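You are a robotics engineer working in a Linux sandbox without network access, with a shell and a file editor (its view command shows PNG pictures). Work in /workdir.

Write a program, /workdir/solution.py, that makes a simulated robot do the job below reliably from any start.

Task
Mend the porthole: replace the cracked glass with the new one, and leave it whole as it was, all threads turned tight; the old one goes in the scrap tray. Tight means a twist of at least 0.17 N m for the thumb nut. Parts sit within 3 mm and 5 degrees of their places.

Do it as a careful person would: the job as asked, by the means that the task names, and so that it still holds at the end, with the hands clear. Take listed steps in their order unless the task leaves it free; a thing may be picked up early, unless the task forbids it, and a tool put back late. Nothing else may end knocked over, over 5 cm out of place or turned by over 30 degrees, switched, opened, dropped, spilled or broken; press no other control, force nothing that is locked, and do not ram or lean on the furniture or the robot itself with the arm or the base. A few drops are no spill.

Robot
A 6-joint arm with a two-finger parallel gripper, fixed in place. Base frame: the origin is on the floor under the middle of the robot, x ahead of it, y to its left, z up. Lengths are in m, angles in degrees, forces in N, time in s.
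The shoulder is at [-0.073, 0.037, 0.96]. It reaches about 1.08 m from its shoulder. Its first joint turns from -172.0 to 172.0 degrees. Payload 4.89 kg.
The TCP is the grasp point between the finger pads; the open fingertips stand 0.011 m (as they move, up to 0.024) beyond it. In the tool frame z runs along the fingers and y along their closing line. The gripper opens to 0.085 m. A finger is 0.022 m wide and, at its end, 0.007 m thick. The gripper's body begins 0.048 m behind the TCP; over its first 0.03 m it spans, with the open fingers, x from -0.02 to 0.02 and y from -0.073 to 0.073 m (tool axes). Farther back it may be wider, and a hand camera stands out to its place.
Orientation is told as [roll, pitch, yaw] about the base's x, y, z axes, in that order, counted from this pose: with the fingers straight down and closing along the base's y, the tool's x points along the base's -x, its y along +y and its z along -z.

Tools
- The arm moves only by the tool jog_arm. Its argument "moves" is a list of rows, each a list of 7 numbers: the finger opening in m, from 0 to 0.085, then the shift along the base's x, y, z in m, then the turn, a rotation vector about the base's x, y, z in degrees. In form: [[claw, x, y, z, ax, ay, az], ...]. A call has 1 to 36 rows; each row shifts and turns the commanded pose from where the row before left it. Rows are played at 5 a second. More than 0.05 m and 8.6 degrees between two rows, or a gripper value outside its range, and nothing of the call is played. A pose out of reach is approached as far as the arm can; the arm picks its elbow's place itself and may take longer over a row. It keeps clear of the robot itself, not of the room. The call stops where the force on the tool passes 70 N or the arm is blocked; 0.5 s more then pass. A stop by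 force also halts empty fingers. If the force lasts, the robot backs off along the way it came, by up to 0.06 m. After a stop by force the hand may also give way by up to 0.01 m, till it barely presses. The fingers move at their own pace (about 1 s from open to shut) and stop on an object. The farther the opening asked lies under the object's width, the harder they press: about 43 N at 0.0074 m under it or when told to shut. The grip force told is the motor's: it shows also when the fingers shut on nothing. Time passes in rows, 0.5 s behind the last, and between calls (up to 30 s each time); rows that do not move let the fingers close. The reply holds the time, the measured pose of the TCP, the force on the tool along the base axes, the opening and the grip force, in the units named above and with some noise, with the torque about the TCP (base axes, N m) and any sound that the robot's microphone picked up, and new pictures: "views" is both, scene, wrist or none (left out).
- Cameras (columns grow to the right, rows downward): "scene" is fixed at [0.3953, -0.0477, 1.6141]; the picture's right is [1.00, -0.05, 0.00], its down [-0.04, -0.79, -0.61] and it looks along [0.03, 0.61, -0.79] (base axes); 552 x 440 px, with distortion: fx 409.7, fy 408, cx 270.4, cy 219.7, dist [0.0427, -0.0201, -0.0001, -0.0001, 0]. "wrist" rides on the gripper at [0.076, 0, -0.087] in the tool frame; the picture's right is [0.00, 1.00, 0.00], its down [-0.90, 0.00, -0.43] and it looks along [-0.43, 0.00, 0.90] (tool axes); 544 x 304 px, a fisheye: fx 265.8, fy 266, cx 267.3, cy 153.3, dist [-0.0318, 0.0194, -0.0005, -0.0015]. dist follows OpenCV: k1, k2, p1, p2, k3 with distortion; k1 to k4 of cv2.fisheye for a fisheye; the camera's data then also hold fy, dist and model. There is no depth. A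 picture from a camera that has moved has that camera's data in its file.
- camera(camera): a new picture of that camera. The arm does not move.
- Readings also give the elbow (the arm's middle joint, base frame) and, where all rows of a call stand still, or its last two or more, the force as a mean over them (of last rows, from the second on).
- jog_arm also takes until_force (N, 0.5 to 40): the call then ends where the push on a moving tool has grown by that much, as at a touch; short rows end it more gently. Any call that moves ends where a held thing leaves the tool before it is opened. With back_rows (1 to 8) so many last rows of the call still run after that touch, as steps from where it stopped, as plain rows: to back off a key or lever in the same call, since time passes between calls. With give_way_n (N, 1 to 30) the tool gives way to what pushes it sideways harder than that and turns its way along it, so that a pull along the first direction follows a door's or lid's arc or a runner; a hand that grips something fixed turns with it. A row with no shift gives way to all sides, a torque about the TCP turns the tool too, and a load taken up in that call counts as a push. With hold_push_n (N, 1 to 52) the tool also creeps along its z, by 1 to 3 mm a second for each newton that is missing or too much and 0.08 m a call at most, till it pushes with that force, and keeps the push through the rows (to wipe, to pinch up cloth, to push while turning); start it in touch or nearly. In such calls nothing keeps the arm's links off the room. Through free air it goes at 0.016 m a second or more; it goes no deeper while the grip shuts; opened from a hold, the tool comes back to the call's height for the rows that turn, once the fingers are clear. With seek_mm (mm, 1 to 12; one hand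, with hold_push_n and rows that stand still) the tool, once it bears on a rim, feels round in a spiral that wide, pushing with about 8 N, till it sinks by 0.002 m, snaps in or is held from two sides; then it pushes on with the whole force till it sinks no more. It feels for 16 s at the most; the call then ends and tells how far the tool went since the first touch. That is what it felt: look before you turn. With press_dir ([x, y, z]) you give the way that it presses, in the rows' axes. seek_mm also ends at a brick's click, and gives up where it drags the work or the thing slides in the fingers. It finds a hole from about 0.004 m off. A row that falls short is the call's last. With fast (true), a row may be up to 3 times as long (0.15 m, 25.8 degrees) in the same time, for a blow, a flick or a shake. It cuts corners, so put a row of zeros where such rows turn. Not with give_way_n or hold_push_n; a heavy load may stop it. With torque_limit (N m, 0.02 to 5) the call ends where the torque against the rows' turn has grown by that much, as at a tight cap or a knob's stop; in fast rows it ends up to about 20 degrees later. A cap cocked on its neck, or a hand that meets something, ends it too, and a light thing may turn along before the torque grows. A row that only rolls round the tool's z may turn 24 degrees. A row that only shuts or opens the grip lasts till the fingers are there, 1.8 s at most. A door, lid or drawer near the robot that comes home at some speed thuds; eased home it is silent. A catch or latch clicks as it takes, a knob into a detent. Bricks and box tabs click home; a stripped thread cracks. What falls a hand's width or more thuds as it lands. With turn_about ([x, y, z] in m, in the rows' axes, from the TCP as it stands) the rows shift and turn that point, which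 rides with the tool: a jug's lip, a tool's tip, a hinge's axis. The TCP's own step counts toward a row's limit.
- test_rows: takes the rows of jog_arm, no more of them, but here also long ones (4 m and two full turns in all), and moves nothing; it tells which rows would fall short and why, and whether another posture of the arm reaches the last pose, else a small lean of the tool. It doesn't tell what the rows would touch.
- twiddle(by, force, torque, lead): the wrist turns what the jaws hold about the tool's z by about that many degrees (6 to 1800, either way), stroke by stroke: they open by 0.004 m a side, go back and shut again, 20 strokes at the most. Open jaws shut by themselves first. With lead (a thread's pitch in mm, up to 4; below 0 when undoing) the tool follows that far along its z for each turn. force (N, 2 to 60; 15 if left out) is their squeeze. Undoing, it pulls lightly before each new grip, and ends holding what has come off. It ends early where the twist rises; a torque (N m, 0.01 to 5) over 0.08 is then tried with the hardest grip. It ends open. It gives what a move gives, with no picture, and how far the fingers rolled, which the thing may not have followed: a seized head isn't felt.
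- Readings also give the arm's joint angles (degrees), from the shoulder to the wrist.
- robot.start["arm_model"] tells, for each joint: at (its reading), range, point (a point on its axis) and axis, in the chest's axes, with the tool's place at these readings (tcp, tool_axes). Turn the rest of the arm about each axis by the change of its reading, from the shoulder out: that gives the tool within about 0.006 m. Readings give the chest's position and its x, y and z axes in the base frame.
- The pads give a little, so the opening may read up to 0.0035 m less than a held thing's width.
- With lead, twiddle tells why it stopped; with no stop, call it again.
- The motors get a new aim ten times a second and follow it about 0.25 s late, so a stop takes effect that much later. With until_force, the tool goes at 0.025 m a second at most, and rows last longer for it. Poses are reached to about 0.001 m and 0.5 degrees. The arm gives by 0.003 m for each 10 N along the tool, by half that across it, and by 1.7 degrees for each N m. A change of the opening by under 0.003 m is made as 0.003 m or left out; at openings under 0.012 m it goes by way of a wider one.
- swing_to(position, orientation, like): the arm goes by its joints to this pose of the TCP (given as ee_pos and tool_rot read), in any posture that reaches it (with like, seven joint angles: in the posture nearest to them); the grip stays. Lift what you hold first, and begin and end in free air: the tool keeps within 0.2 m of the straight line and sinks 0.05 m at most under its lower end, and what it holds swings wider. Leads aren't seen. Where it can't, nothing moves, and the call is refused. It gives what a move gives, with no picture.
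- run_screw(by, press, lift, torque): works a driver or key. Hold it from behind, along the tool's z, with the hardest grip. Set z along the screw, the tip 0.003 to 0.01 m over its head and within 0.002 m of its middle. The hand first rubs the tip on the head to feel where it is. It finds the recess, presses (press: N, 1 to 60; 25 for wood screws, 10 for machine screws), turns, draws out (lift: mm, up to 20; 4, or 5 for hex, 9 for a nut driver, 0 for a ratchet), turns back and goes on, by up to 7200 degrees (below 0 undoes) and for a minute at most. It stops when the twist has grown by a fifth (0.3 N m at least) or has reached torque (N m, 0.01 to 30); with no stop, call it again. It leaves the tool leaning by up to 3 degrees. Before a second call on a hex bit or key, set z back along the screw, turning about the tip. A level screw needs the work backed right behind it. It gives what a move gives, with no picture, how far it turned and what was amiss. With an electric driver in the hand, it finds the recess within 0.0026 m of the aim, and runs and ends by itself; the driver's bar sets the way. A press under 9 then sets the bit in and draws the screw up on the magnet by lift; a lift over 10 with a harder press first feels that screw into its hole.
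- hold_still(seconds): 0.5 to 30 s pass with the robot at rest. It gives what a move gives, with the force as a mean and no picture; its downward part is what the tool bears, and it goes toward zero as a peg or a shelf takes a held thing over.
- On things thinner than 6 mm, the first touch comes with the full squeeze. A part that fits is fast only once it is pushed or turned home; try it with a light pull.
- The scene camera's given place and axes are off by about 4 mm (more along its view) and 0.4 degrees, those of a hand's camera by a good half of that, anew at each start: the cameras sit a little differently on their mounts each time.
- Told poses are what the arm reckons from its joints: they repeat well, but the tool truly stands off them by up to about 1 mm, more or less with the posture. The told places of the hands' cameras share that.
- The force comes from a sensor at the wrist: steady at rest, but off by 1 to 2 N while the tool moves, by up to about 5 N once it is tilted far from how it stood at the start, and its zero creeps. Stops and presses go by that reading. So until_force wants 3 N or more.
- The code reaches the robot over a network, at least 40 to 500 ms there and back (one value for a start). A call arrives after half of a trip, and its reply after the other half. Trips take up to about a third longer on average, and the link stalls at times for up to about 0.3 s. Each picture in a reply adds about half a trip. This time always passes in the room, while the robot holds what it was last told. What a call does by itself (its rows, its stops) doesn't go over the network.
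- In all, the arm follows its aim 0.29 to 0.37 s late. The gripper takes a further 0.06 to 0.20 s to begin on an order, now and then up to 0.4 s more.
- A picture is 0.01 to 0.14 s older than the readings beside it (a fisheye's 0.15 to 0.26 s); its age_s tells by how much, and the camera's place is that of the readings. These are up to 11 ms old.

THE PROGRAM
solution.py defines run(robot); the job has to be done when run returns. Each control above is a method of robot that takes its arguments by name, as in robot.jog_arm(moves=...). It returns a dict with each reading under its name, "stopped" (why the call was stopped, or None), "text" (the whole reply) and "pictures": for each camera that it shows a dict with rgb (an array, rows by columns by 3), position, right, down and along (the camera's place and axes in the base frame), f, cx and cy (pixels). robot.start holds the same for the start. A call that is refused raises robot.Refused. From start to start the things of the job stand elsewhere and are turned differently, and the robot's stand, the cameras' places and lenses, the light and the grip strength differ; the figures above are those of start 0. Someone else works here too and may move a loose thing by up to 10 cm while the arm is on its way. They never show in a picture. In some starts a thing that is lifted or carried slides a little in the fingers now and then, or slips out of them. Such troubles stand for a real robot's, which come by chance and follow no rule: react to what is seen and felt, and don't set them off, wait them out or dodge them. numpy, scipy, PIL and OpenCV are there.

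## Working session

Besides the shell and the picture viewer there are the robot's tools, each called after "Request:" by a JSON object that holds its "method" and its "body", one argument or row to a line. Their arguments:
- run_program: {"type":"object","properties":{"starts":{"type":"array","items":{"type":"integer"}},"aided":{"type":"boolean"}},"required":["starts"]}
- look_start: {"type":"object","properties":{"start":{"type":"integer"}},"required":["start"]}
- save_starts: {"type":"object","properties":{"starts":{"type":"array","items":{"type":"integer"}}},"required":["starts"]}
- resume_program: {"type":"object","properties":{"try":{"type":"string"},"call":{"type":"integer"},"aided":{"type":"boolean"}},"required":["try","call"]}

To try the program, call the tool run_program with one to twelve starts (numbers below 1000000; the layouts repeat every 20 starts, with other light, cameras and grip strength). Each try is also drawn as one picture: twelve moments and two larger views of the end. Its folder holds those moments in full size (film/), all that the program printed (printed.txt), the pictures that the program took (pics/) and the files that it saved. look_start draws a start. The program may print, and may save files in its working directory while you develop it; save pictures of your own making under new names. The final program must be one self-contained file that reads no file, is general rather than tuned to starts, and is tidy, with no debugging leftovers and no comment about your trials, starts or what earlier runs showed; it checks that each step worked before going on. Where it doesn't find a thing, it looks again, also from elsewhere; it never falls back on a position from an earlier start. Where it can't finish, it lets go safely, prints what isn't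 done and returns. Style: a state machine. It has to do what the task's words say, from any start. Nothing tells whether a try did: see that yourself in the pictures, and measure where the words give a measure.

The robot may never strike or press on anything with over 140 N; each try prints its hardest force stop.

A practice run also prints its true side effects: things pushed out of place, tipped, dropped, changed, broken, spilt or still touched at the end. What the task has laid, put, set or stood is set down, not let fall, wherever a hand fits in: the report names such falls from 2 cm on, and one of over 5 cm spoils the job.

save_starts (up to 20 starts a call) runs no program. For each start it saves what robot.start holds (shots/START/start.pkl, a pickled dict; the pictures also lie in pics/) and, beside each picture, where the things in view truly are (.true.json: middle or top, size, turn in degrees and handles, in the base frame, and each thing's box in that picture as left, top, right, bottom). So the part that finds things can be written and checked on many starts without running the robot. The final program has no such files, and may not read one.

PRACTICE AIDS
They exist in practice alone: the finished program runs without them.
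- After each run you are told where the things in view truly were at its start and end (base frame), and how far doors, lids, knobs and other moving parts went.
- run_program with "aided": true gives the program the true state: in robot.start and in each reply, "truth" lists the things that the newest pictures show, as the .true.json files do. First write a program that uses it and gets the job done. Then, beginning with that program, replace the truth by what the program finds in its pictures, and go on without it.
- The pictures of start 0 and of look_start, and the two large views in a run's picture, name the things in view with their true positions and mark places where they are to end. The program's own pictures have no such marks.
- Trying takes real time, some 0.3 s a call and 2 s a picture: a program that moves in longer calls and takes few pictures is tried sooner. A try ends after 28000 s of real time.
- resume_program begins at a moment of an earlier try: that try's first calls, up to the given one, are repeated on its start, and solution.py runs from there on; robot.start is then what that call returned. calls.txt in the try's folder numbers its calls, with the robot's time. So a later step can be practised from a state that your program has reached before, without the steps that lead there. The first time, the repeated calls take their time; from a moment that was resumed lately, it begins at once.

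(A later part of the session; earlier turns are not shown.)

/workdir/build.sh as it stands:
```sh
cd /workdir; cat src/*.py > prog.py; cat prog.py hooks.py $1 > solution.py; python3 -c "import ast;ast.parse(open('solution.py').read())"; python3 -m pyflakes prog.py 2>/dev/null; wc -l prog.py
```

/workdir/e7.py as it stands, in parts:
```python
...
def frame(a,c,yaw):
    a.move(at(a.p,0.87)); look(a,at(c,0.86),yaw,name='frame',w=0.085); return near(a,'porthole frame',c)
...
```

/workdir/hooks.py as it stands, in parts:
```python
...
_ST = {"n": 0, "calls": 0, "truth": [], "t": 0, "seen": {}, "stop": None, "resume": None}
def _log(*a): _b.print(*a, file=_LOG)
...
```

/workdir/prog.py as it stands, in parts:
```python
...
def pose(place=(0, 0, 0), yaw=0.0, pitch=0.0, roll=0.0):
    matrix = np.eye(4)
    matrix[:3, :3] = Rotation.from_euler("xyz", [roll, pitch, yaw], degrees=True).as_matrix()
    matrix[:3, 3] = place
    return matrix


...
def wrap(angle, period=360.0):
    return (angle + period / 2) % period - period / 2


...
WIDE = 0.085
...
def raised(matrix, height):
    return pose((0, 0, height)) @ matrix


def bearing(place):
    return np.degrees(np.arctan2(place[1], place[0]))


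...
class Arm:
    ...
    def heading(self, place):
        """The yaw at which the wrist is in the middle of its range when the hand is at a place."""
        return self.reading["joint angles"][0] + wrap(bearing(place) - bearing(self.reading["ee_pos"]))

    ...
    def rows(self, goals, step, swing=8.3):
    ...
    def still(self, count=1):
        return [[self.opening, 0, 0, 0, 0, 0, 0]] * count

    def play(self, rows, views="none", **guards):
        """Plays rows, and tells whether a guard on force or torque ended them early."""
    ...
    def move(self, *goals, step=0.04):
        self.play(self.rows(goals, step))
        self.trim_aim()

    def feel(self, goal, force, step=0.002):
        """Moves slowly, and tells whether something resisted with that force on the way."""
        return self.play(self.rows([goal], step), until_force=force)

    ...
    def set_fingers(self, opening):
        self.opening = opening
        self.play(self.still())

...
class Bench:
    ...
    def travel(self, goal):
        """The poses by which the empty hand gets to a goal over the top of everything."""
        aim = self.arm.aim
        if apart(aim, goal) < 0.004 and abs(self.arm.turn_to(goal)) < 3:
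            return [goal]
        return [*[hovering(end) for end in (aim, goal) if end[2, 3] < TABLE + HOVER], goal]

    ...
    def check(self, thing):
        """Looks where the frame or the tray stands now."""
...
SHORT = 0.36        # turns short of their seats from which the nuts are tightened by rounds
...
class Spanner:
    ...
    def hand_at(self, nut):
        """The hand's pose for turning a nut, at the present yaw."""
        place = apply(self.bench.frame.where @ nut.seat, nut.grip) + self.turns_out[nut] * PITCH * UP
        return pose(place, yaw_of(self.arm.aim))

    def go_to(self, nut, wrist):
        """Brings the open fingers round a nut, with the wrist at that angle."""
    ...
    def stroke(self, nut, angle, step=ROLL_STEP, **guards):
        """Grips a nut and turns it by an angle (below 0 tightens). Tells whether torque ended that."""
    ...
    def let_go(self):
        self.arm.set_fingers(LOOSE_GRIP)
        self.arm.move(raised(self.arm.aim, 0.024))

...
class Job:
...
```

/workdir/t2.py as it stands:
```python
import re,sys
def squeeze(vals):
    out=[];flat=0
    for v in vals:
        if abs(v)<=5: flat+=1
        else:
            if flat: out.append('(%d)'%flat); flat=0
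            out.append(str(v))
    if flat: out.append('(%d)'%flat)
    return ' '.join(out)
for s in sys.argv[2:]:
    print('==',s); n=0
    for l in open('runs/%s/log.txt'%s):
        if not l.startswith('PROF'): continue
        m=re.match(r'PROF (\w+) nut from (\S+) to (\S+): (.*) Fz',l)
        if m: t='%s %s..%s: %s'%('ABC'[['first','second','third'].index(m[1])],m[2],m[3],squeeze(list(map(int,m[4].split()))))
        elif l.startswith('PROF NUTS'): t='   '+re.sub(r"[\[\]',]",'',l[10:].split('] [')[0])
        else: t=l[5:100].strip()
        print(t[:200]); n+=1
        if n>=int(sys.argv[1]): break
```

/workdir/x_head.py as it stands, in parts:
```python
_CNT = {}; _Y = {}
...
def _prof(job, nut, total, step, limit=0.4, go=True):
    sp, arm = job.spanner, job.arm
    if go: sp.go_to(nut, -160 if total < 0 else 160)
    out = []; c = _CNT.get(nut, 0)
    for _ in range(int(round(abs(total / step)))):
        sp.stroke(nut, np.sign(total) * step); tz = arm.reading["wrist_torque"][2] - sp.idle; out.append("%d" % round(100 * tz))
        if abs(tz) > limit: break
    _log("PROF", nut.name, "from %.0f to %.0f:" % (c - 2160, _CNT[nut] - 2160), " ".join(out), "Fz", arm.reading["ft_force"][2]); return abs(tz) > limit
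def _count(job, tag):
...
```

Request:
{"method": "run_program", "body": {
  "starts": [480,481,482,486,487,489,490,491,492,493,495,499],
  "aided": true
}}

```text
start 480: the program ran to its end; ended at 1275 s after 454 calls; force stops 0; side effects: none; picture: runs/032_start480/film.png
truly, at the start (base frame, m): porthole frame middle [0.502, 0.466, 0.774], turned -97.0 degrees; glass middle [0.572, 0.324, 0.758], turned -171.0 degrees; porthole gasket middle [0.502, 0.466, 0.783], turned -97.0 degrees; porthole bezel middle [0.514, 0.464, 0.792], turned -97.0 degrees; porthole guard middle [0.514, 0.464, 0.806], turned -97.0 degrees; thumb nut middle [0.549, 0.46, 0.807], turned -97.0 degrees; thumb nut middle [0.484, 0.509, 0.807], turned -97.0 degrees; thumb nut middle [0.474, 0.428, 0.807], turned -97.0 degrees; cracked glass middle [0.502, 0.466, 0.776], turned -97.0 degrees; scrap top [0.535, 0.66, 0.744], turned -78.0 degrees; porthole parts board middle [0.618, 0.229, 0.745], turned -93.0 degrees; white plug middle [0.546, 0.085, 0.746], turned -90.0 degrees; white plug middle [0.546, 0.055, 0.746], turned -90.0 degrees; red plug middle [0.548, 0.025, 0.746], turned -90.0 degrees; white lead middle [0.648, 0.07, 0.743]; red plug middle [0.548, -0.005, 0.746], turned -90.0 degrees
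truly, at the end (base frame, m): porthole frame middle [0.501, 0.466, 0.774], turned -97.0 degrees; glass middle [0.502, 0.467, 0.776], turned -178.0 degrees; porthole gasket middle [0.502, 0.466, 0.783], turned -97.0 degrees; porthole bezel middle [0.513, 0.465, 0.792], turned -97.0 degrees; porthole guard middle [0.513, 0.465, 0.806], turned -96.0 degrees; thumb nut middle [0.548, 0.46, 0.808], turned -163.0 degrees; thumb nut middle [0.483, 0.51, 0.807], turned 175.0 degrees; thumb nut middle [0.473, 0.429, 0.807], turned 180.0 degrees; cracked glass middle [0.534, 0.661, 0.752], turned -79.0 degrees; scrap top [0.535, 0.66, 0.744], turned -78.0 degrees; scrap tray middle [0.535, 0.66, 0.756], turned -78.0 degrees; porthole parts board middle [0.618, 0.229, 0.745], turned -93.0 degrees; leaflet middle [0.91, 0.479, 0.873], turned -89.0 degrees; duster middle [0.648, 0.819, 0.76], its own corners [[0.53, 0.824, 0.741], [0.651, 0.878, 0.741], [0.76, 0.739, 0.765], [0.728, 0.833, 0.758]], 21% lying open; white plug middle [0.546, 0.085, 0.746], turned -90.0 degrees
cpu 52 2 notes; 1270 Done: the porthole has its new glass and is tight; the old g

start 481: the program ran to its end; ended at 1259 s after 478 calls; force stops 0; side effects: none; picture: runs/032_start481/film.png
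truly, at the start (base frame, m): porthole frame middle [0.531, 0.366, 0.774], turned -84.0 degrees; glass middle [0.69, 0.198, 0.758], turned -148.0 degrees; porthole gasket middle [0.531, 0.366, 0.783], turned -84.0 degrees; porthole bezel middle [0.543, 0.367, 0.792], turned -84.0 degrees; porthole guard middle [0.543, 0.367, 0.806], turned -84.0 degrees; thumb nut middle [0.578, 0.371, 0.807], turned -84.0 degrees; thumb nut middle [0.504, 0.405, 0.807], turned -84.0 degrees; thumb nut middle [0.512, 0.324, 0.807], turned -84.0 degrees; cracked glass middle [0.531, 0.366, 0.776], turned -84.0 degrees; scrap top [0.621, 0.577, 0.744], turned -106.0 degrees; porthole parts board middle [0.691, 0.132, 0.745], turned -92.0 degrees
truly, at the end (base frame, m): porthole frame middle [0.531, 0.366, 0.774], turned -84.0 degrees; glass middle [0.531, 0.367, 0.776], turned -142.0 degrees; porthole gasket middle [0.532, 0.366, 0.783], turned -85.0 degrees; porthole bezel middle [0.543, 0.367, 0.792], turned -85.0 degrees; porthole guard middle [0.543, 0.367, 0.806], turned -84.0 degrees; thumb nut middle [0.578, 0.371, 0.808], turned -176.0 degrees; thumb nut middle [0.504, 0.405, 0.808], turned 172.0 degrees; thumb nut middle [0.512, 0.324, 0.808], turned -168.0 degrees; cracked glass middle [0.609, 0.581, 0.752], turned -106.0 degrees; scrap top [0.621, 0.577, 0.744], turned -106.0 degrees; scrap tray middle [0.621, 0.577, 0.756], turned -106.0 degrees; porthole parts board middle [0.691, 0.132, 0.745], turned -92.0 degrees; leaflet middle [0.948, 0.351, 0.873], turned -89.0 degrees; duster middle [0.698, 0.719, 0.76], its own corners [[0.58, 0.724, 0.741], [0.701, 0.778, 0.741], [0.81, 0.639, 0.765], [0.778, 0.733, 0.758]], 21% lying open; white plug middle [0.596,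 -0.015, 0.746], turned -90.0 degrees
cpu 54 2 notes; 1254 Done: the porthole has its new glass and is tight; the old g

start 482: the program ran to its end; ended at 1106 s after 452 calls; force stops 0; side effects: none; picture: runs/032_start482/film.png
truly, at the start (base frame, m): porthole frame middle [0.573, 0.47, 0.774], turned -78.0 degrees; glass middle [0.557, 0.308, 0.755], turned -69.0 degrees; porthole gasket middle [0.573, 0.47, 0.783], turned -78.0 degrees; porthole bezel middle [0.585, 0.473, 0.792], turned -78.0 degrees; porthole guard middle [0.585, 0.473, 0.806], turned -78.0 degrees; thumb nut middle [0.619, 0.48, 0.807], turned -78.0 degrees; thumb nut middle [0.542, 0.505, 0.807], turned -78.0 degrees; thumb nut middle [0.559, 0.426, 0.807], turned -78.0 degrees; cracked glass middle [0.573, 0.47, 0.776], turned -78.0 degrees; scrap top [0.672, 0.661, 0.744], turned -96.0 degrees
truly, at the end (base frame, m): porthole frame middle [0.572, 0.47, 0.774], turned -78.0 degrees; glass middle [0.573, 0.471, 0.776], turned -68.0 degrees; porthole gasket middle [0.572, 0.47, 0.783], turned -78.0 degrees; porthole bezel middle [0.584, 0.473, 0.792], turned -77.0 degrees; porthole guard middle [0.584, 0.473, 0.806], turned -77.0 degrees; thumb nut middle [0.618, 0.48, 0.808], turned 168.0 degrees; thumb nut middle [0.541, 0.505, 0.807], turned -171.0 degrees; thumb nut middle [0.558, 0.426, 0.808], turned 177.0 degrees; cracked glass middle [0.673, 0.661, 0.752], turned -9.0 degrees; scrap top [0.672, 0.661, 0.744], turned -96.0 degrees; scrap tray middle [0.672, 0.661, 0.756], turned -96.0 degrees; porthole parts board middle [0.675, 0.23, 0.745], turned -90.0 degrees; leaflet middle [0.949, 0.459, 0.873], turned -94.0 degrees; duster middle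 [0.698, 0.819, 0.76], its own corners [[0.58, 0.824, 0.741], [0.701, 0.878, 0.741], [0.81, 0.739, 0.765], [0.778, 0.833, 0.758]], 21% lying open; white plug middle [0.596, 0.085, 0.746], turned -90.0 degrees
cpu 47 1 notes; 1102 Done: the porthole has its new glass and is tight; the old g

start 486: the program ran to its end; ended at 1167 s after 476 calls; force stops 0; side effects: none; picture: runs/032_start486/film.png
truly, at the start (base frame, m): porthole frame middle [0.567, 0.465, 0.774], turned -85.0 degrees; glass middle [0.671, 0.29, 0.758], turned 87.0 degrees; porthole gasket middle [0.567, 0.465, 0.783], turned -85.0 degrees; porthole bezel middle [0.579, 0.466, 0.792], turned -85.0 degrees; porthole guard middle [0.579, 0.466, 0.806], turned -85.0 degrees; thumb nut middle [0.614, 0.469, 0.807], turned -85.0 degrees; thumb nut middle [0.54, 0.503, 0.807], turned -85.0 degrees; thumb nut middle [0.547, 0.422, 0.807], turned -85.0 degrees; cracked glass middle [0.567, 0.465, 0.776], turned -85.0 degrees; scrap top [0.625, 0.659, 0.744], turned -93.0 degrees; porthole parts board middle [0.631, 0.224, 0.745], turned -90.0 degrees; white plug middle [0.546, 0.085, 0.746], turned -90.0 degrees; white plug middle [0.546, 0.055, 0.746], turned -90.0 degrees; white lead middle [0.648, 0.07, 0.743]; red plug middle [0.548, 0.025, 0.746], turned -90.0 degrees; leaflet middle [0.891, 0.399, 0.873], turned -91.0 degrees
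truly, at the end (base frame, m): porthole frame middle [0.566, 0.466, 0.774], turned -85.0 degrees; glass middle [0.567, 0.466, 0.776], turned 2.0 degrees; porthole gasket middle [0.567, 0.466, 0.783], turned -84.0 degrees; porthole bezel middle [0.578, 0.467, 0.792], turned -84.0 degrees; porthole guard middle [0.578, 0.467, 0.806], turned -84.0 degrees; thumb nut middle [0.613, 0.47, 0.808], turned 162.0 degrees; thumb nut middle [0.539, 0.504, 0.807], turned 170.0 degrees; thumb nut middle [0.547, 0.423, 0.807], turned 135.0 degrees; cracked glass middle [0.625, 0.659, 0.752], turned -94.0 degrees; scrap top [0.625, 0.659, 0.744], turned -93.0 degrees; scrap tray middle [0.625, 0.659, 0.756], turned -93.0 degrees; porthole parts board middle [0.631, 0.224, 0.745], turned -90.0 degrees; leaflet middle [0.891, 0.399, 0.873], turned -91.0 degrees; duster middle [0.648, 0.819, 0.76], its own corners [[0.53, 0.824, 0.741], [0.651, 0.878, 0.741], [0.76, 0.739, 0.765], [0.728, 0.833, 0.758]], 21% lying open; white plug middle [0.546, 0.085, 0.746], turned -90.0 degrees
cpu 55 4 notes; 1163 Done: the porthole has its new glass and is tight; the old g

start 487: the program ran to its end; ended at 1384 s after 498 calls; force stops 0; side effects: none; picture: runs/032_start487/film.png
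truly, at the start (base frame, m): porthole frame middle [0.481, 0.461, 0.774], turned -89.0 degrees; glass middle [0.613, 0.342, 0.758], turned 90.0 degrees; porthole gasket middle [0.481, 0.461, 0.783], turned -89.0 degrees; porthole bezel middle [0.493, 0.461, 0.792], turned -89.0 degrees; porthole guard middle [0.493, 0.461, 0.806], turned -89.0 degrees; thumb nut middle [0.528, 0.462, 0.807], turned -89.0 degrees; thumb nut middle [0.457, 0.501, 0.807], turned -89.0 degrees; thumb nut middle [0.458, 0.42, 0.807], turned -89.0 degrees; cracked glass middle [0.481, 0.461, 0.776], turned -89.0 degrees; scrap top [0.551, 0.642, 0.744], turned -89.0 degrees; scrap tray middle [0.551, 0.642, 0.756], turned -89.0 degrees
truly, at the end (base frame, m): porthole frame middle [0.479, 0.461, 0.774], turned -89.0 degrees; glass middle [0.48, 0.462, 0.776], turned 2.0 degrees; porthole gasket middle [0.48, 0.461, 0.783], turned -90.0 degrees; porthole bezel middle [0.492, 0.461, 0.792], turned -90.0 degrees; porthole guard middle [0.492, 0.461, 0.806], turned -89.0 degrees; thumb nut middle [0.526, 0.462, 0.808], turned -156.0 degrees; thumb nut middle [0.456, 0.502, 0.808], turned -144.0 degrees; thumb nut middle [0.456, 0.42, 0.808], turned -92.0 degrees; cracked glass middle [0.539, 0.613, 0.752], turned -15.0 degrees; scrap top [0.551, 0.642, 0.744], turned -89.0 degrees; scrap tray middle [0.551, 0.642, 0.756], turned -89.0 degrees; porthole parts board middle [0.625, 0.23, 0.745], turned -90.0 degrees; leaflet middle [0.892, 0.538, 0.873], turned -87.0 degrees; white plug middle [0.546, 0.085, 0.746], turned -90.0 degrees; duster middle [0.648, 0.819, 0.76], its own corners [[0.53, 0.824, 0.741], [0.651, 0.878, 0.741], [0.76, 0.739, 0.765], [0.728, 0.833, 0.758]], 21%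 lying open
cpu 44 3 notes; 1378 Done: the porthole has its new glass and is tight; the old g

start 489: the program ran to its end; ended at 1074 s after 435 calls; force stops 0; side effects: none; picture: runs/032_start489/film.png
truly, at the start (base frame, m): porthole frame middle [0.623, 0.471, 0.774], turned -100.0 degrees; glass middle [0.626, 0.318, 0.758], turned 102.0 degrees; porthole gasket middle [0.623, 0.471, 0.783], turned -100.0 degrees; porthole bezel middle [0.634, 0.468, 0.792], turned -100.0 degrees; porthole guard middle [0.634, 0.468, 0.806], turned -100.0 degrees; thumb nut middle [0.669, 0.462, 0.807], turned -100.0 degrees; thumb nut middle [0.607, 0.515, 0.807], turned -100.0 degrees; thumb nut middle [0.592, 0.435, 0.807], turned -100.0 degrees; cracked glass middle [0.623, 0.471, 0.776], turned -100.0 degrees; scrap top [0.591, 0.675, 0.744], turned -83.0 degrees
truly, at the end (base frame, m): porthole frame middle [0.622, 0.47, 0.774], turned -101.0 degrees; glass middle [0.622, 0.471, 0.776], turned 91.0 degrees; porthole gasket middle [0.623, 0.471, 0.783], turned -101.0 degrees; porthole bezel middle [0.634, 0.469, 0.792], turned -100.0 degrees; porthole guard middle [0.634, 0.468, 0.806], turned -100.0 degrees; thumb nut middle [0.668, 0.462, 0.808], turned 178.0 degrees; thumb nut middle [0.606, 0.515, 0.807], turned 158.0 degrees; thumb nut middle [0.591, 0.435, 0.808], turned -154.0 degrees; cracked glass middle [0.591, 0.676, 0.752], turned 6.0 degrees; scrap top [0.591, 0.675, 0.744], turned -83.0 degrees; scrap tray middle [0.591, 0.675, 0.756], turned -83.0 degrees; leaflet middle [0.918, 0.49, 0.873], turned -89.0 degrees; porthole parts board middle [0.665, 0.236, 0.745], turned -90.0 degrees; duster middle [0.698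, 0.819, 0.76], its own corners [[0.58, 0.824, 0.741], [0.701, 0.878, 0.741], [0.81, 0.739, 0.765], [0.778, 0.833, 0.758]], 21% lying open; white plug middle [0.596, 0.085, 0.746], turned -90.0 degrees
cpu 40 1 notes; 1070 Done: the porthole has its new glass and is tight; the old g

start 490: the program ran to its end; ended at 1171 s after 461 calls; force stops 0; side effects: none; picture: runs/032_start490/film.png
truly, at the start (base frame, m): porthole frame middle [0.708, 0.461, 0.774], turned -97.0 degrees; glass middle [0.543, 0.343, 0.757], turned 120.0 degrees; porthole gasket middle [0.708, 0.461, 0.783], turned -97.0 degrees; porthole bezel middle [0.719, 0.459, 0.792], turned -97.0 degrees; porthole guard middle [0.719, 0.459, 0.806], turned -97.0 degrees; thumb nut middle [0.754, 0.455, 0.807], turned -97.0 degrees; thumb nut middle [0.689, 0.504, 0.807], turned -97.0 degrees; thumb nut middle [0.68, 0.423, 0.807], turned -97.0 degrees; cracked glass middle [0.707, 0.461, 0.776], turned -97.0 degrees; scrap top [0.573, 0.67, 0.744], turned -103.0 degrees; orange lead middle [0.648, -0.05, 0.743]; orange plug middle [0.548, -0.065, 0.746], turned -90.0 degrees; yellow plug middle [0.548, -0.095, 0.746], turned -90.0 degrees; yellow lead middle [0.648, -0.11, 0.743]; orange plug middle [0.548, -0.035, 0.746], turned -90.0 degrees; yellow plug middle [0.548, -0.125, 0.746], turned -90.0 degrees
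truly, at the end (base frame, m): porthole frame middle [0.707, 0.461, 0.774], turned -97.0 degrees; glass middle [0.708, 0.461, 0.776], turned 23.0 degrees; porthole gasket middle [0.708, 0.461, 0.783], turned -97.0 degrees; porthole bezel middle [0.72, 0.459, 0.792], turned -97.0 degrees; porthole guard middle [0.719, 0.46, 0.806], turned -97.0 degrees; thumb nut middle [0.754, 0.456, 0.808], turned -174.0 degrees; thumb nut middle [0.689, 0.504, 0.808], turned -126.0 degrees; thumb nut middle [0.679, 0.424, 0.808], turned -171.0 degrees; cracked glass middle [0.572, 0.671, 0.752], turned -103.0 degrees; scrap top [0.573, 0.67, 0.744], turned -103.0 degrees; leaflet middle [0.925, 0.405, 0.873], turned -88.0 degrees; scrap tray middle [0.573, 0.67, 0.756], turned -103.0 degrees; porthole parts board middle [0.625, 0.23, 0.745], turned -90.0 degrees; duster middle [0.648, 0.819, 0.76], its own corners [[0.53, 0.824, 0.741], [0.651, 0.878, 0.741], [0.76, 0.739, 0.765], [0.728, 0.833, 0.758]], 21% lying open
cpu 41 1 notes; 1167 Done: the porthole has its new glass and is tight; the old g

start 491: the program ran to its end; ended at 1492 s after 626 calls; force stops 0; side effects: none; picture: runs/032_start491/film.png
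truly, at the start (base frame, m): porthole frame middle [0.533, 0.475, 0.774], turned -91.0 degrees; glass middle [0.576, 0.344, 0.757], turned 107.0 degrees; porthole gasket middle [0.533, 0.475, 0.783], turned -91.0 degrees; porthole bezel middle [0.545, 0.475, 0.792], turned -91.0 degrees; porthole guard middle [0.545, 0.475, 0.806], turned -91.0 degrees; thumb nut middle [0.58, 0.475, 0.807], turned -91.0 degrees; thumb nut middle [0.51, 0.517, 0.807], turned -91.0 degrees; thumb nut middle [0.509, 0.435, 0.807], turned -91.0 degrees; cracked glass middle [0.533, 0.475, 0.776], turned -91.0 degrees; scrap top [0.534, 0.684, 0.744], turned -101.0 degrees
truly, at the end (base frame, m): porthole frame middle [0.533, 0.476, 0.774], turned -91.0 degrees; glass middle [0.533, 0.476, 0.776], turned 16.0 degrees; porthole gasket middle [0.533, 0.476, 0.783], turned -91.0 degrees; porthole bezel middle [0.545, 0.476, 0.792], turned -91.0 degrees; porthole guard middle [0.544, 0.475, 0.806], turned -91.0 degrees; thumb nut middle [0.58, 0.475, 0.808], turned -87.0 degrees; thumb nut middle [0.51, 0.517, 0.808], turned 1.0 degrees; thumb nut middle [0.477, 0.357, 0.747], turned -56.0 degrees; cracked glass middle [0.534, 0.685, 0.752], turned -102.0 degrees; scrap top [0.534, 0.684, 0.744], turned -101.0 degrees; scrap tray middle [0.534, 0.684, 0.756], turned -101.0 degrees; porthole parts board middle [0.625, 0.23, 0.745], turned -90.0 degrees; duster middle [0.648, 0.819, 0.76], its own corners [[0.53, 0.824, 0.741], [0.651, 0.878, 0.741], [0.76, 0.739, 0.765], [0.728, 0.833, 0.758]], 21% lying open; leaflet middle [0.906, 0.466, 0.873], turned -89.0 degrees
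cpu 110 9 notes; 1489 Done: the porthole has its new glass and is tight; the old g

start 492: the program ran to its end; ended at 1334 s after 516 calls; force stops 0; side effects: pressed on bench green with the arm or base; picture: runs/032_start492/film.png
truly, at the start (base frame, m): porthole frame middle [0.641, 0.427, 0.774], turned -85.0 degrees; glass middle [0.651, 0.276, 0.758], turned -47.0 degrees; porthole gasket middle [0.641, 0.427, 0.783], turned -85.0 degrees; porthole bezel middle [0.653, 0.428, 0.792], turned -85.0 degrees; porthole guard middle [0.653, 0.428, 0.806], turned -85.0 degrees; thumb nut middle [0.688, 0.431, 0.807], turned -85.0 degrees; thumb nut middle [0.615, 0.466, 0.807], turned -85.0 degrees; thumb nut middle [0.621, 0.385, 0.807], turned -85.0 degrees; cracked glass middle [0.641, 0.427, 0.776], turned -85.0 degrees; scrap top [0.619, 0.616, 0.744], turned -97.0 degrees; porthole parts board middle [0.643, 0.196, 0.745], turned -94.0 degrees; white plug middle [0.546, 0.035, 0.746], turned -90.0 degrees; white plug middle [0.546, 0.005, 0.746], turned -90.0 degrees; scrap tray middle [0.619, 0.616, 0.756], turned -97.0 degrees
truly, at the end (base frame, m): porthole frame middle [0.641, 0.427, 0.774], turned -85.0 degrees; glass middle [0.641, 0.428, 0.776], turned -42.0 degrees; porthole gasket middle [0.642, 0.428, 0.783], turned -85.0 degrees; porthole bezel middle [0.653, 0.429, 0.792], turned -85.0 degrees; porthole guard middle [0.653, 0.429, 0.806], turned -85.0 degrees; thumb nut middle [0.688, 0.431, 0.808], turned -169.0 degrees; thumb nut middle [0.614, 0.466, 0.808], turned -34.0 degrees; thumb nut middle [0.621, 0.385, 0.808], turned 174.0 degrees; cracked glass middle [0.62, 0.616, 0.752], turned -97.0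 degrees; scrap top [0.619, 0.616, 0.744], turned -97.0 degrees; scrap tray middle [0.619, 0.616, 0.756], turned -97.0 degrees; leaflet middle [0.916, 0.396, 0.873], turned -88.0 degrees; porthole parts board middle [0.643, 0.196, 0.745], turned -94.0 degrees; duster middle [0.648, 0.769, 0.76], its own corners [[0.53, 0.774, 0.741], [0.651, 0.828, 0.741], [0.76, 0.689, 0.765], [0.728, 0.783, 0.758]], 21% lying open
cpu 52 3 notes; 1330 Done: the porthole has its new glass and is tight; the old g

start 493: the program ran to its end; ended at 1090 s after 456 calls; force stops 0; side effects: none; picture: runs/032_start493/film.png
truly, at the start (base frame, m): porthole frame middle [0.465, 0.461, 0.774], turned -98.0 degrees; glass middle [0.578, 0.311, 0.758], turned 36.0 degrees; porthole gasket middle [0.465, 0.461, 0.783], turned -98.0 degrees; porthole bezel middle [0.477, 0.46, 0.792], turned -98.0 degrees; porthole guard middle [0.477, 0.46, 0.806], turned -98.0 degrees; thumb nut middle [0.511, 0.455, 0.807], turned -98.0 degrees; thumb nut middle [0.447, 0.505, 0.807], turned -98.0 degrees; thumb nut middle [0.436, 0.424, 0.807], turned -98.0 degrees; cracked glass middle [0.465, 0.461, 0.776], turned -98.0 degrees; scrap top [0.623, 0.669, 0.744], turned -108.0 degrees; white plug middle [0.546, 0.085, 0.746], turned -90.0 degrees; white plug middle [0.546, 0.055, 0.746], turned -90.0 degrees; porthole parts board middle [0.625, 0.23, 0.745], turned -90.0 degrees; red plug middle [0.548, 0.025, 0.746], turned -90.0 degrees; white lead middle [0.648, 0.07, 0.743]; red plug middle [0.548, -0.005, 0.746], turned -90.0 degrees
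truly, at the end (base frame, m): porthole frame middle [0.464, 0.462, 0.774], turned -98.0 degrees; glass middle [0.464, 0.461, 0.776], turned 28.0 degrees; porthole gasket middle [0.464, 0.462, 0.783], turned -98.0 degrees; porthole bezel middle [0.476, 0.46, 0.792], turned -98.0 degrees; porthole guard middle [0.476, 0.46, 0.806], turned -98.0 degrees; thumb nut middle [0.511, 0.455, 0.808], turned -25.0 degrees; thumb nut middle [0.446, 0.505, 0.808], turned -31.0 degrees; thumb nut middle [0.409, 0.35, 0.747], turned -74.0 degrees; cracked glass middle [0.624, 0.67, 0.752], turned -18.0 degrees; scrap top [0.623, 0.669, 0.744], turned -108.0 degrees; scrap tray middle [0.623, 0.669, 0.756], turned -108.0 degrees; porthole parts board middle [0.625, 0.23, 0.745], turned -90.0 degrees; duster middle [0.648, 0.819, 0.76], its own corners [[0.53, 0.824, 0.741], [0.651, 0.878, 0.741], [0.76, 0.739, 0.765], [0.728, 0.833, 0.758]], 21% lying open
cpu 38 1 notes; 1086 Done: the porthole has its new glass and is tight; the old g

start 495: the program ran to its end; ended at 1027 s after 456 calls; force stops 0; side effects: none; picture: runs/032_start495/film.png
truly, at the start (base frame, m): porthole frame middle [0.637, 0.472, 0.774], turned -95.0 degrees; glass middle [0.673, 0.3, 0.758], turned -155.0 degrees; porthole gasket middle [0.637, 0.472, 0.783], turned -95.0 degrees; porthole bezel middle [0.649, 0.471, 0.792], turned -95.0 degrees; porthole guard middle [0.649, 0.471, 0.806], turned -95.0 degrees; thumb nut middle [0.684, 0.468, 0.807], turned -95.0 degrees; thumb nut middle [0.617, 0.515, 0.807], turned -95.0 degrees; thumb nut middle [0.61, 0.434, 0.807], turned -95.0 degrees; cracked glass middle [0.637, 0.472, 0.776], turned -95.0 degrees; scrap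 top [0.592, 0.66, 0.744], turned -109.0 degrees; porthole parts board middle [0.654, 0.241, 0.745], turned -89.0 degrees; white plug middle [0.546, 0.085, 0.746], turned -90.0 degrees; white lead middle [0.648, 0.07, 0.743]; white plug middle [0.546, 0.055, 0.746], turned -90.0 degrees; red plug middle [0.548, 0.025, 0.746], turned -90.0 degrees; red lead middle [0.648, 0.01, 0.743]
truly, at the end (base frame, m): porthole frame middle [0.637, 0.472, 0.774], turned -95.0 degrees; glass middle [0.637, 0.473, 0.776], turned -159.0 degrees; porthole gasket middle [0.637, 0.473, 0.783], turned -94.0 degrees; porthole bezel middle [0.649, 0.472, 0.792], turned -94.0 degrees; porthole guard middle [0.648, 0.472, 0.806], turned -95.0 degrees; thumb nut middle [0.684, 0.468, 0.808], turned -48.0 degrees; thumb nut middle [0.617, 0.515, 0.809], turned -15.0 degrees; thumb nut middle [0.509, 0.433, 0.747], turned -52.0 degrees; cracked glass middle [0.593, 0.66, 0.752], turned -109.0 degrees; scrap top [0.592, 0.66, 0.744], turned -109.0 degrees; scrap tray middle [0.592, 0.66, 0.756], turned -109.0 degrees; leaflet middle [0.904, 0.422, 0.873], turned -87.0 degrees; porthole parts board middle [0.654, 0.241, 0.745], turned -89.0 degrees; duster middle [0.648, 0.819, 0.76], its own corners [[0.53, 0.824, 0.741], [0.651, 0.878, 0.741], [0.76, 0.739, 0.765], [0.728, 0.833, 0.758]], 21% lying open
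cpu 38 1 notes; 1024 Done: the porthole has its new glass and is tight; the old g

start 499: the program ran to its end; ended at 1177 s after 462 calls; force stops 0; side effects: none; picture: runs/032_start499/film.png
truly, at the start (base frame, m): porthole frame middle [0.511, 0.456, 0.774], turned -82.0 degrees; glass middle [0.507, 0.294, 0.756], turned -133.0 degrees; porthole gasket middle [0.511, 0.456, 0.783], turned -82.0 degrees; porthole bezel middle [0.523, 0.458, 0.792], turned -82.0 degrees; porthole guard middle [0.523, 0.458, 0.806], turned -82.0 degrees; thumb nut middle [0.558, 0.463, 0.807], turned -82.0 degrees; thumb nut middle [0.482, 0.493, 0.807], turned -82.0 degrees; thumb nut middle [0.494, 0.413, 0.807], turned -82.0 degrees; cracked glass middle [0.511, 0.456, 0.776], turned -82.0 degrees; scrap top [0.596, 0.674, 0.744], turned -99.0 degrees
truly, at the end (base frame, m): porthole frame middle [0.511, 0.456, 0.774], turned -82.0 degrees; glass middle [0.511, 0.457, 0.776], turned -126.0 degrees; porthole gasket middle [0.511, 0.457, 0.783], turned -82.0 degrees; porthole bezel middle [0.523, 0.458, 0.792], turned -82.0 degrees; porthole guard middle [0.523, 0.458, 0.806], turned -81.0 degrees; thumb nut middle [0.557, 0.463, 0.808], turned -160.0 degrees; thumb nut middle [0.482, 0.493, 0.808], turned -162.0 degrees; thumb nut middle [0.493, 0.413, 0.808], turned 179.0 degrees; cracked glass middle [0.597, 0.674, 0.752], turned -10.0 degrees; scrap top [0.596, 0.674, 0.744], turned -99.0 degrees; scrap tray middle [0.596, 0.674, 0.756], turned -99.0 degrees; porthole parts board middle [0.625, 0.23, 0.745], turned -90.0 degrees; leaflet middle [0.887, 0.326, 0.873], turned -96.0 degrees; white plug middle [0.546, 0.085, 0.746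], turned -90.0 degrees; duster middle [0.648, 0.819, 0.76], its own corners [[0.53, 0.824, 0.741], [0.651, 0.878, 0.741], [0.76, 0.739, 0.765], [0.728, 0.833, 0.758]], 21% lying open
cpu 40 1 notes; 1173 Done: the porthole has its new glass and is tight; the old g
```

```bash
cd /workdir && for s in 480 482 486 489 481 490 499 487 493 495 491; do python3 t2.py 40 032_start$s | grep -v -E "catches|COUNT down" | sed -E "s/\('gasket', 78[34], 0\), \(' bezel', 792, 0\), //; s/ t=.*//" | cut -c1-110 | head -14; done
```

```text
== 032_start480
MODE knob
MODE knob
A -130..-10: (15)
B -129..-10: (15)
C -130..-10: (15)
COUNT near [-11, -10, -14] [808, 807, 807] [(' guard',
knob [-0.5, -0.7, 2.8] 0.3
A -11..25: (5) 7 17
A 25..-45: (7) -10 (6)
B -10..24: (1) 9 9 14 32 22 14
B 24..-45: -7 -10 -10 -8 -7 -6 -6 (1) -6 (5)
C -14..25: 8 20 9 7 (1) 7 8 11
C 25..-45: (2) -7 -7 -13 (5) -6 (3)
== 032_start482
MODE knob
A -129..-10: (15)
B -129..-10: (10) 7 (4)
C -129..-10: (10) 6 (2) 7 7
COUNT near [-10, -10, -10] [808, 807, 807] [(' guard',
knob [2.4, 0.1, 3.1] 0.1
A -10..25: (5) 17 13
A 25..-45: (7) -7 (6)
B -10..14: (1) 8 7 27 41
B 14..-45: (1) -6 (1) -6 (3) -7 (4)
C -10..25: (1) 7 23 19 11 17 10
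C 25..-45: (2) -6 (7) -6 (3)
COUNT end [-48, -55, -59] [808, 807, 808] [(' guard', 8
== 032_start486
MODE knob
MODE knob
A -129..-10: (15)
B -130..-10: (15)
C -130..-10: (8) 8 (4) 10 10
COUNT near [-10, -12, -18] [807, 807, 807] [(' guard',
knob [1.5, 1.5, 3.6] 0.8
A -10..25: (6) 24
A 25..-45: (1) -6 (5) -16 (6)
B -12..25: (2) 6 10 18 33 8
B 25..-45: -12 -9 -14 -16 -7 (9)
C -18..25: 11 8 (1) 7 (1) 9 8 10
C 25..-45: (1) -9 -6 -6 -7 (1) -9 -11 (6)
== 032_start489
MODE knob
A -130..-10: (15)
B -129..-10: (15)
C -129..-10: (9) 12 (4) 8
COUNT near [-10, -10, -12] [807, 807, 807] [(' guard',
knob [-0.3, 0.6, 3.8] -0.3
A -10..25: (1) 11 15 24 15 (2)
A 25..-45: (1) -11 -7 (11)
B -10..25: 6 11 7 16 13 6 15
B 25..-45: (1) -8 -16 -7 -7 (9)
C -12..25: (1) 11 26 20 14 6 20
C 25..-45: (14)
COUNT end [-53, -44, -76] [808, 807, 808] [(' guard', 8
== 032_start481
MODE finger
MODE finger
A -131..-55: (9)
finger True -5.1 [1.1, 0.5, 1.3] [0.4, 0.6, 0.8] 0.0248
A -55..-6: (10)
A -6..19: (5)
A 19..-60: (16)
COUNT after [-59, -130, -130] [808, 808, 809] [(' guard
B -130..-55: 6 6 (3) 6 6 (1) 6
finger True -4.7 [0.1, 0.7, 1.9] [0.6, 0.5, 0.5] 0.0244
B -55..-5: (10)
B -5..19: (1) 7 (1) 7 8
B 19..-60: (16)
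== 032_start490
MODE finger
A -130..-55: (9)
finger True -4.9 [0.2, -0.4, 0.9] [-0.6, -0.8, 0.5] 0.0244
A -55..-6: (10)
A -6..19: (5)
A 19..-60: (16)
COUNT after [-62, -129, -130] [808, 808, 808] [(' guard
B -129..-55: (6) 6 22 (1)
finger True -4.4 [0.3, -0.3, 2.1] [0.0, -0.4, 1.1] 0.0244
B -55..-6: (4) 10 26 39 31 20 14
B -6..18: 16 10 12 30 43
B 18..-60: (7) -10 -8 (7)
COUNT after [-62, -102, -132] [808, 808, 808] [(' guard
== 032_start499
MODE finger
A -129..-55: (8) 8
finger True -3.8 [0.4, 0.8, 1.2] [0.9, 0.9, 1.5] 0.0248
A -55..-6: (6) 10 23 21 15
A -6..19: 12 7 (3)
A 19..-60: (1) -6 (14)
COUNT after [-73, -134, -129] [808, 808, 808] [(' guard
B -134..-55: (10)
finger True -4.2 [0.5, 1.0, 1.3] [0.9, 0.6, 0.2] 0.0248
B -55..-5: (10)
B -5..19: (3) 6 7
B 19..-60: (16)
COUNT after [-73, -62, -132] [808, 808, 808] [(' guard'
== 032_start487
MODE finger
MODE finger
A -129..-55: (9)
finger True -4.3 [0.5, 0.7, -0.5] [-0.1, 0.8, -0.6] 0.0249
A -55..-5: (10)
A -5..20: (5)
A 20..-60: (16)
COUNT after [-60, -129, -129] [808, 808, 808] [(' guard
B -129..-56: (5) 6 (3)
finger True -4.3 [0.6, 1.4, 0.5] [0.6, 1.0, -0.3] 0.0249
B -56..-6: (9) 7
B -6..19: (3) 7 7
B 19..-60: (2) -6 -6 (12)
== 032_start493
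MODE tilt
A -130..-10: (15)
tilt 2 [0.5, -0.4, 1.4] [-0.03, -0.19, 0.01] [(' bezel', 792, 2), (' guard', 807, 2)]
tilt 4 [0.3, 0.1, 1.2] [0.09, -0.16, 0.02] [(' bezel', 793, 3), (' guard', 807, 3)]
tilt 0 [1.5, -0.4, 0.7] [0.08, 0.15, 0.02] [(' bezel', 792, 0), (' guard', 806, 0)]
A -10..40: (10)
A 40..-50: (18)
COUNT back [-52] [808] [(' guard', 806, 0)]
A -52..40: (18)
A 40..-200: (10)
B -130..-10: (15)
tilt 2 [1.7, -2.0, 0.5] [0.18, 0.02, -0.03] [(' bezel', 792, 1), (' guard', 807, 1)]
tilt 4 [1.8, -3.6, -0.3] [0.2, -0.04, 0.01] [(' bezel', 792, 2), (' guard', 807, 2)]
== 032_start495
MODE tilt
A -129..-10: (15)
tilt 2 [-1.3, 1.0, 2.0] [-0.15, -0.24, 0.0] [(' bezel', 792, 1), (' guard', 807, 2)]
tilt 4 [-1.7, 1.2, 2.6] [-0.2, -0.23, -0.01] [(' bezel', 792, 2), (' guard', 808, 3)]
tilt 0 [0.5, -0.4, 1.1] [-0.07, 0.01, -0.02] [(' bezel', 792, 0), (' guard', 806, 0)]
A -10..40: (10)
A 40..-50: (18)
COUNT back [-50] [808] [(' guard', 806, 0)]
A -50..40: (18)
A 40..-200: (10)
B -130..-10: (15)
tilt 2 [0.1, 0.4, 1.2] [0.13, 0.06, -0.01] [(' bezel', 792, 0), (' guard', 807, 2)]
tilt 4 [1.3, -1.4, 0.5] [0.05, 0.09, -0.09] [(' bezel', 793, 2), (' guard', 807, 2)]
== 032_start491
MODE tilt
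MODE tilt
MODE tilt
MODE tilt
MODE tilt
MODE tilt
MODE tilt
MODE tilt
MODE tilt
A -130..-10: (15)
tilt 2 [0.1, 0.5, 1.7] [-0.09, -0.06, 0.03] [(' bezel', 792, 2), (' guard', 807, 2)]
tilt 4 [-0.9, -0.5, 2.8] [-0.04, -0.2, -0.01] [(' bezel', 793, 3), (' guard', 807, 3)]
tilt 0 [-1.3, 1.1, 1.2] [-0.03, 0.11, 0.01] [(' bezel', 792, 0), (' guard', 806, 0)]
```

```bash
cd /workdir && for d in runs/032_*; do echo -n "${d#runs/032_start}: "; grep "PROF COUNT down" $d/log.txt | sed -E "s/.*gasket', ([0-9]+).*guard', ([0-9]+).*/\1\/\2/" | tr '\n' ' '; echo; done; for s in 486 487 491 492; do echo == $s; grep "^##" runs/032_start$s/log.txt | cut -c1-130; done; grep -h -i -E "pressed|bench green" runs/032_start492/*.txt | head -5 | cut -c1-250
```

```text
480: 783/806 783/806 783/806 
481: 783/806 783/806 783/806 
482: 783/806 783/806 783/806 
486: 784/807 783/806 783/806 
487: 783/806 783/806 783/806 
489: 783/806 783/806 783/806 
490: 783/806 783/806 783/806 
491: 783/806 783/806 
492: 783/806 783/806 783/806 
493: 784/807 783/806 
495: 783/806 783/806 
499: 783/806 783/806 783/806 
== 486
## t=450 fit new glass: the held part slipped out of the fingers
## t=574 fit guard: the held part slipped out of the fingers
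## t=823 fit nuts: the fingers did not close on the third nut
## t=1163 Done: the porthole has its new glass and is tight; the old glass is in the tray.
== 487
## t=470 scrap old glass: the held part slipped out of the fingers
## t=943 fit nuts: the third nut does not go home
## t=1378 Done: the porthole has its new glass and is tight; the old glass is in the tray.
== 491
## t=652 fit nuts: the first nut does not go home
## t=694 fit nuts: the held part slipped out of the fingers
## t=751 fit nuts: the first nut does not come free
## t=804 fit nuts: the first nut does not come free
## t=858 fit nuts: the first nut does not come free
## t=912 fit nuts: the first nut does not come free
## t=963 fit nuts: the first nut does not come free
## t=1015 fit nuts: the first nut does not come free
## t=1489 Done: the porthole has its new glass and is tight; the old glass is in the tray.
== 492
## t=727 fit nuts: the held part slipped out of the fingers
## t=853 fit nuts: the second nut does not go home
## t=1330 Done: the porthole has its new glass and is tight; the old glass is in the tray.
```

```bash
cd /workdir && cat x_b.py; grep -n -B1 "PROF COUNT down" runs/032_start489/log.txt | cut -c1-100; grep -E "STATE fit_nuts" runs/032_start489/log.txt; grep -E "^  c" runs/032_start489/log.txt | awk '{print $1,$2}' | tail -1; grep -A4 "PROF COUNT down" runs/032_start489/log.txt | tail -5 | cut -c1-120; sed -n '1,3p' runs/032_start489/calls.txt | cut -c1-150
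```

```text
_ST["resume"] = "/workdir/runs/023_start346/state167.pk"; _ST["stop"] = "fit_guard"
TIME_LIMIT = 1000
361-SPOT frame r=0.01 [622.1 469.2 740.0 y-10.5 t0.0] 0.75 err [0.1, -0.8, 0.5] tilt 0
362:PROF COUNT down [-129] [808] [('gasket', 783, 0), (' bezel', 792, 0), (' guard', 806, 0)] t=682
--
401-SPOT frame r=0.01 [622.0 469.1 740.0 y-10.6 t0.0] 0.74 err [-0.0, -0.9, 0.5] tilt 0
402:PROF COUNT down [-129, -129] [808, 808] [('gasket', 783, 0), (' bezel', 792, 0), (' guard', 806,
--
441-SPOT frame r=0.01 [622.0 469.5 740.0 y-10.7 t0.0] 0.71 err [0.0, -0.5, 0.5] tilt 0
442:PROF COUNT down [-130, -129, -129] [808, 808, 808] [('gasket', 783, 0), (' bezel', 792, 0), (' g
c435 t=1073.5
PROF COUNT down [-130, -129, -129] [808, 808, 808] [('gasket', 783, 0), (' bezel', 792, 0), (' guard', 806, 0)] t=864
  c272 t=865.9 n=3  [0.6681, 0.4608, 0.8557] [-0.1, 0.0, -10.4] F [0.1, 1.5, -0.3] Tz -0.01 w 0.0335 0.0 q7 37.4 
  c273 t=868.4 n=9  [0.6686, 0.4607, 0.8559] [0.1, 0.0, -172.9] F [-0.3, 0.9, 0.1] Tz -0.01 w 0.0335 0.0 q7 -160.1 
  c274 t=870.8 n=9 until_force=6 [0.6687, 0.4608, 0.8315] [0.1, 0.0, -172.9] F [0.5, 0.6, -0.4] Tz 0.02 w 0.0335 0.1 q7 
  c275 t=872.5 n=3  [0.6686, 0.4607, 0.8315] [0.1, 0.0, 179.1] F [0.7, 1.0, 0.0] Tz 0.05 w 0.0248 27.4 q7 -152.0 
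1 0.1 s camera
2 5.4 s jog_arm
3 10.3 s jog_arm
```

```bash
cd /workdir && grep -E "^27[012] " runs/032_start489/calls.txt; ls runs/032_start489/state*.pk | sort -V | tail -2; sed -n '/^def _c(nut)/,/^def _knob/p' x_exp11.py | head -5 > /dev/null
cat > x_r.py <<'EOF'
def _c(nut): return _CNT[nut] - 2160
def _to(job, nut, target, step=8):
    d = target - _c(nut); n = max(1, round(abs(d) / step))
    _prof(job, nut, -d, abs(d) / n, limit=0.33); job.spanner.let_go()
def _finger(job, nut, extra, a0, angle):
    arm, b, sp = job.arm, job.bench, job.spanner
    way = bearing((b.frame.where @ nut.seat)[:3, 3] - b.frame.where[:3, 3])
    place = sp.hand_at(nut)[:3, 3]
    yaw = min((way + 90 + a0, way - 90 + a0), key=lambda y: abs(wrap(y - arm.heading(place))))
    hand = pose(place, yaw); arm.opening = 0.029
    arm.move(*b.travel(raised(hand, 0.024))); arm.feel(hand, 6, 0.003)
    arm.feel(raised(hand, -0.014), 4, 0.001); z = 1000 * (arm.hand - hand)[2, 3]
    arm.play(arm.rows([raised(arm.aim, -extra)], 0.002) + arm.still(2)); f0 = arm.reading["ft_force"]
    arm.set_fingers(nut.squeeze); f1 = arm.reading["ft_force"]
    _log("PROF finger", "%.1f" % z, f0, f1, arm.width)
    _prof(job, nut, -angle, 5, limit=0.45, go=False); sp.let_go()
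def _pull(job, nut, up, angle):
    arm, sp = job.arm, job.spanner
    sp.go_to(nut, -100); sp.stroke(nut, -2)
    arm.play(arm.rows([raised(arm.aim, up)], 0.001) + arm.still(2)); _log("PROF pull", arm.reading["ft_force"])
    _prof(job, nut, -angle, 5, limit=0.33, go=False); sp.let_go()
def _begin(self):
    for n in self.bench.nuts: n.fitted = True; self.spanner.turns_out[n] = SHORT; _CNT[n] = 2160 - 130
    self.arm.aim = self.arm.hand; self.arm.opening = WIDE; self.bench.check(self.bench.frame); _count(self, "begin")
    return self.bench.nuts
import glob as _g
_ST["resume"] = sorted(_g.glob("/workdir/runs/032_start489/state*.pk"), key=lambda s: int(s.split("state")[-1][:-3]))[-1]
TIME_LIMIT = 1300
EOF
cat > x_r1.py <<'EOF'
def _fn(self):
    A, B, C = _begin(self)
    _to(self, A, -55); _finger(self, A, 0.002, 22, 44); _to(self, A, _c(A) + 25, 5); _to(self, A, -130, 8)
    _to(self, B, -60); _pull(self, B, 0.002, 70); _to(self, B, -130, 8)
    _to(self, C, -45); _finger(self, C, 0.004, 0, 30); _to(self, C, _c(C) + 25, 5); _to(self, C, -60, 5); _count(self, "end")
_fn.__name__ = "fit_nuts"; Job.fit_nuts = _fn
EOF
cat x_head.py x_r.py x_r1.py > x_tmp.py; bash build.sh x_tmp.py 2>/dev/null
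```

```text
270 859.1 s jog_arm
271 864.4 s jog_arm
272 865.9 s jog_arm
runs/032_start489/state153.pk
runs/032_start489/state170.pk
1861 prog.py
```

Request:
{"method": "resume_program", "body": {
  "try": "032_start489",
  "call": 271,
  "aided": true
}}

```text
start 489: the program ran to its end; ended at 1308 s after 129 calls; force stops 0; side effects: none; picture: runs/033_start489/film.png
truly, at the start (base frame, m): porthole frame middle [0.623, 0.471, 0.774], turned -100.0 degrees; glass middle [0.626, 0.318, 0.758], turned 102.0 degrees; porthole gasket middle [0.623, 0.471, 0.783], turned -100.0 degrees; porthole bezel middle [0.634, 0.468, 0.792], turned -100.0 degrees; porthole guard middle [0.634, 0.468, 0.806], turned -100.0 degrees; thumb nut middle [0.669, 0.462, 0.807], turned -100.0 degrees; thumb nut middle [0.607, 0.515, 0.807], turned -100.0 degrees; thumb nut middle [0.592, 0.435, 0.807], turned -100.0 degrees; cracked glass middle [0.623, 0.471, 0.776], turned -100.0 degrees; scrap top [0.591, 0.675, 0.744], turned -83.0 degrees
truly, at the end (base frame, m): porthole frame middle [0.622, 0.47, 0.774], turned -101.0 degrees; glass middle [0.622, 0.47, 0.776], turned 91.0 degrees; porthole gasket middle [0.622, 0.471, 0.783], turned -101.0 degrees; porthole bezel middle [0.634, 0.469, 0.792], turned -101.0 degrees; porthole guard middle [0.634, 0.468, 0.806], turned -100.0 degrees; thumb nut middle [0.668, 0.462, 0.808], turned -105.0 degrees; thumb nut middle [0.606, 0.515, 0.808], turned -117.0 degrees; thumb nut middle [0.591, 0.435, 0.808], turned -101.0 degrees; cracked glass middle [0.591, 0.676, 0.752], turned 6.0 degrees; scrap top [0.591, 0.675, 0.744], turned -83.0 degrees; scrap tray middle [0.591, 0.675, 0.756], turned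 -83.0 degrees; leaflet middle [0.918, 0.49, 0.873], turned -89.0 degrees; porthole parts board middle [0.665, 0.236, 0.745], turned -90.0 degrees; duster middle [0.698, 0.819, 0.76], its own corners [[0.58, 0.824, 0.741], [0.701, 0.878, 0.741], [0.81, 0.739, 0.765], [0.778, 0.833, 0.758]], 21% lying open; white plug middle [0.596, 0.085, 0.746], turned -90.0 degrees
cpu 90 6 notes; 1304 Not done: fit guard, fit nuts, tighten nuts, retighten nuts,
```

```bash
cd /workdir && cat >> x_r.py <<'EOF'
def _restore(job, d, f=_restore):
    f(job, d); job.bench.guard.fitted = True; job.bench.place(job.bench.frame, job.bench.frame.where); return job.fit_nuts
EOF
cat x_head.py x_r.py x_r1.py > x_tmp.py; bash build.sh x_tmp.py 2>/dev/null
```

```text
1861 prog.py
```

Request:
{"method": "resume_program", "body": {
  "try": "032_start489",
  "call": 271,
  "aided": true
}}

```text
start 489: the program ran to its end; ended at 1092 s after 185 calls; force stops 0; side effects: none; picture: runs/034_start489/film.png
truly, at the start (base frame, m): porthole frame middle [0.623, 0.471, 0.774], turned -100.0 degrees; glass middle [0.626, 0.318, 0.758], turned 102.0 degrees; porthole gasket middle [0.623, 0.471, 0.783], turned -100.0 degrees; porthole bezel middle [0.634, 0.468, 0.792], turned -100.0 degrees; porthole guard middle [0.634, 0.468, 0.806], turned -100.0 degrees; thumb nut middle [0.669, 0.462, 0.807], turned -100.0 degrees; thumb nut middle [0.607, 0.515, 0.807], turned -100.0 degrees; thumb nut middle [0.592, 0.435, 0.807], turned -100.0 degrees; cracked glass middle [0.623, 0.471, 0.776], turned -100.0 degrees; scrap top [0.591, 0.675, 0.744], turned -83.0 degrees
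truly, at the end (base frame, m): porthole frame middle [0.622, 0.47, 0.774], turned -101.0 degrees; glass middle [0.622, 0.47, 0.776], turned 91.0 degrees; porthole gasket middle [0.622, 0.471, 0.783], turned -101.0 degrees; porthole bezel middle [0.634, 0.468, 0.792], turned -101.0 degrees; porthole guard middle [0.634, 0.468, 0.806], turned -101.0 degrees; thumb nut middle [0.668, 0.462, 0.808], turned -105.0 degrees; thumb nut middle [0.606, 0.515, 0.808], turned -114.0 degrees; thumb nut middle [0.591, 0.435, 0.808], turned -170.0 degrees; cracked glass middle [0.591, 0.676, 0.752], turned 6.0 degrees; scrap top [0.591, 0.675, 0.744], turned -83.0 degrees; scrap tray middle [0.591, 0.675, 0.756], turned -83.0 degrees; leaflet middle [0.918, 0.49, 0.873], turned -89.0 degrees; porthole parts board middle [0.665, 0.236, 0.745], turned -90.0 degrees; duster middle [0.698, 0.819, 0.76], its own corners [[0.58, 0.824, 0.741], [0.701, 0.878, 0.741], [0.81, 0.739, 0.765], [0.778, 0.833, 0.758]], 21% lying open; white plug middle [0.596, 0.085, 0.746], turned -90.0 degrees
cpu 2 1 notes; 1088 Done: the porthole has its new glass and is tight; the old g
```

```bash
cd /workdir && python3 t2.py 40 034_start489 | cut -c1-150
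```

```text
== 034_start489
COUNT begin [-130, -130, -130] [808, 808, 808] [('gasket', 783, 0), (' bezel', 792, 0), (' guar
A -130..-55: (1) 6 (7)
finger -4.5 [0.3, 0.8, 4.2] [0.4, 0.7, 3.6] 0.0244
A -55..-10: (9)
A -10..15: (5)
A 15..-130: (18)
B -130..-60: (6) 6 (2)
pull [-0.3, 1.3, -5.2]
B -58..11: (12) 6 18
B 11..-130: (1) -6 (16)
C -130..-45: (11)
finger -5.6 [-0.6, 0.7, 7.5] [-1.8, -0.9, 8.5] 0.0248
C -45..-16: (3) 6 11 26
C -16..9: (4) 6
C 9..-60: (1) -7 (12)
COUNT end [-130, -133, -61] [808, 808, 808] [('gasket', 783, 0), (' bezel', 792, 0), (' guard',
```

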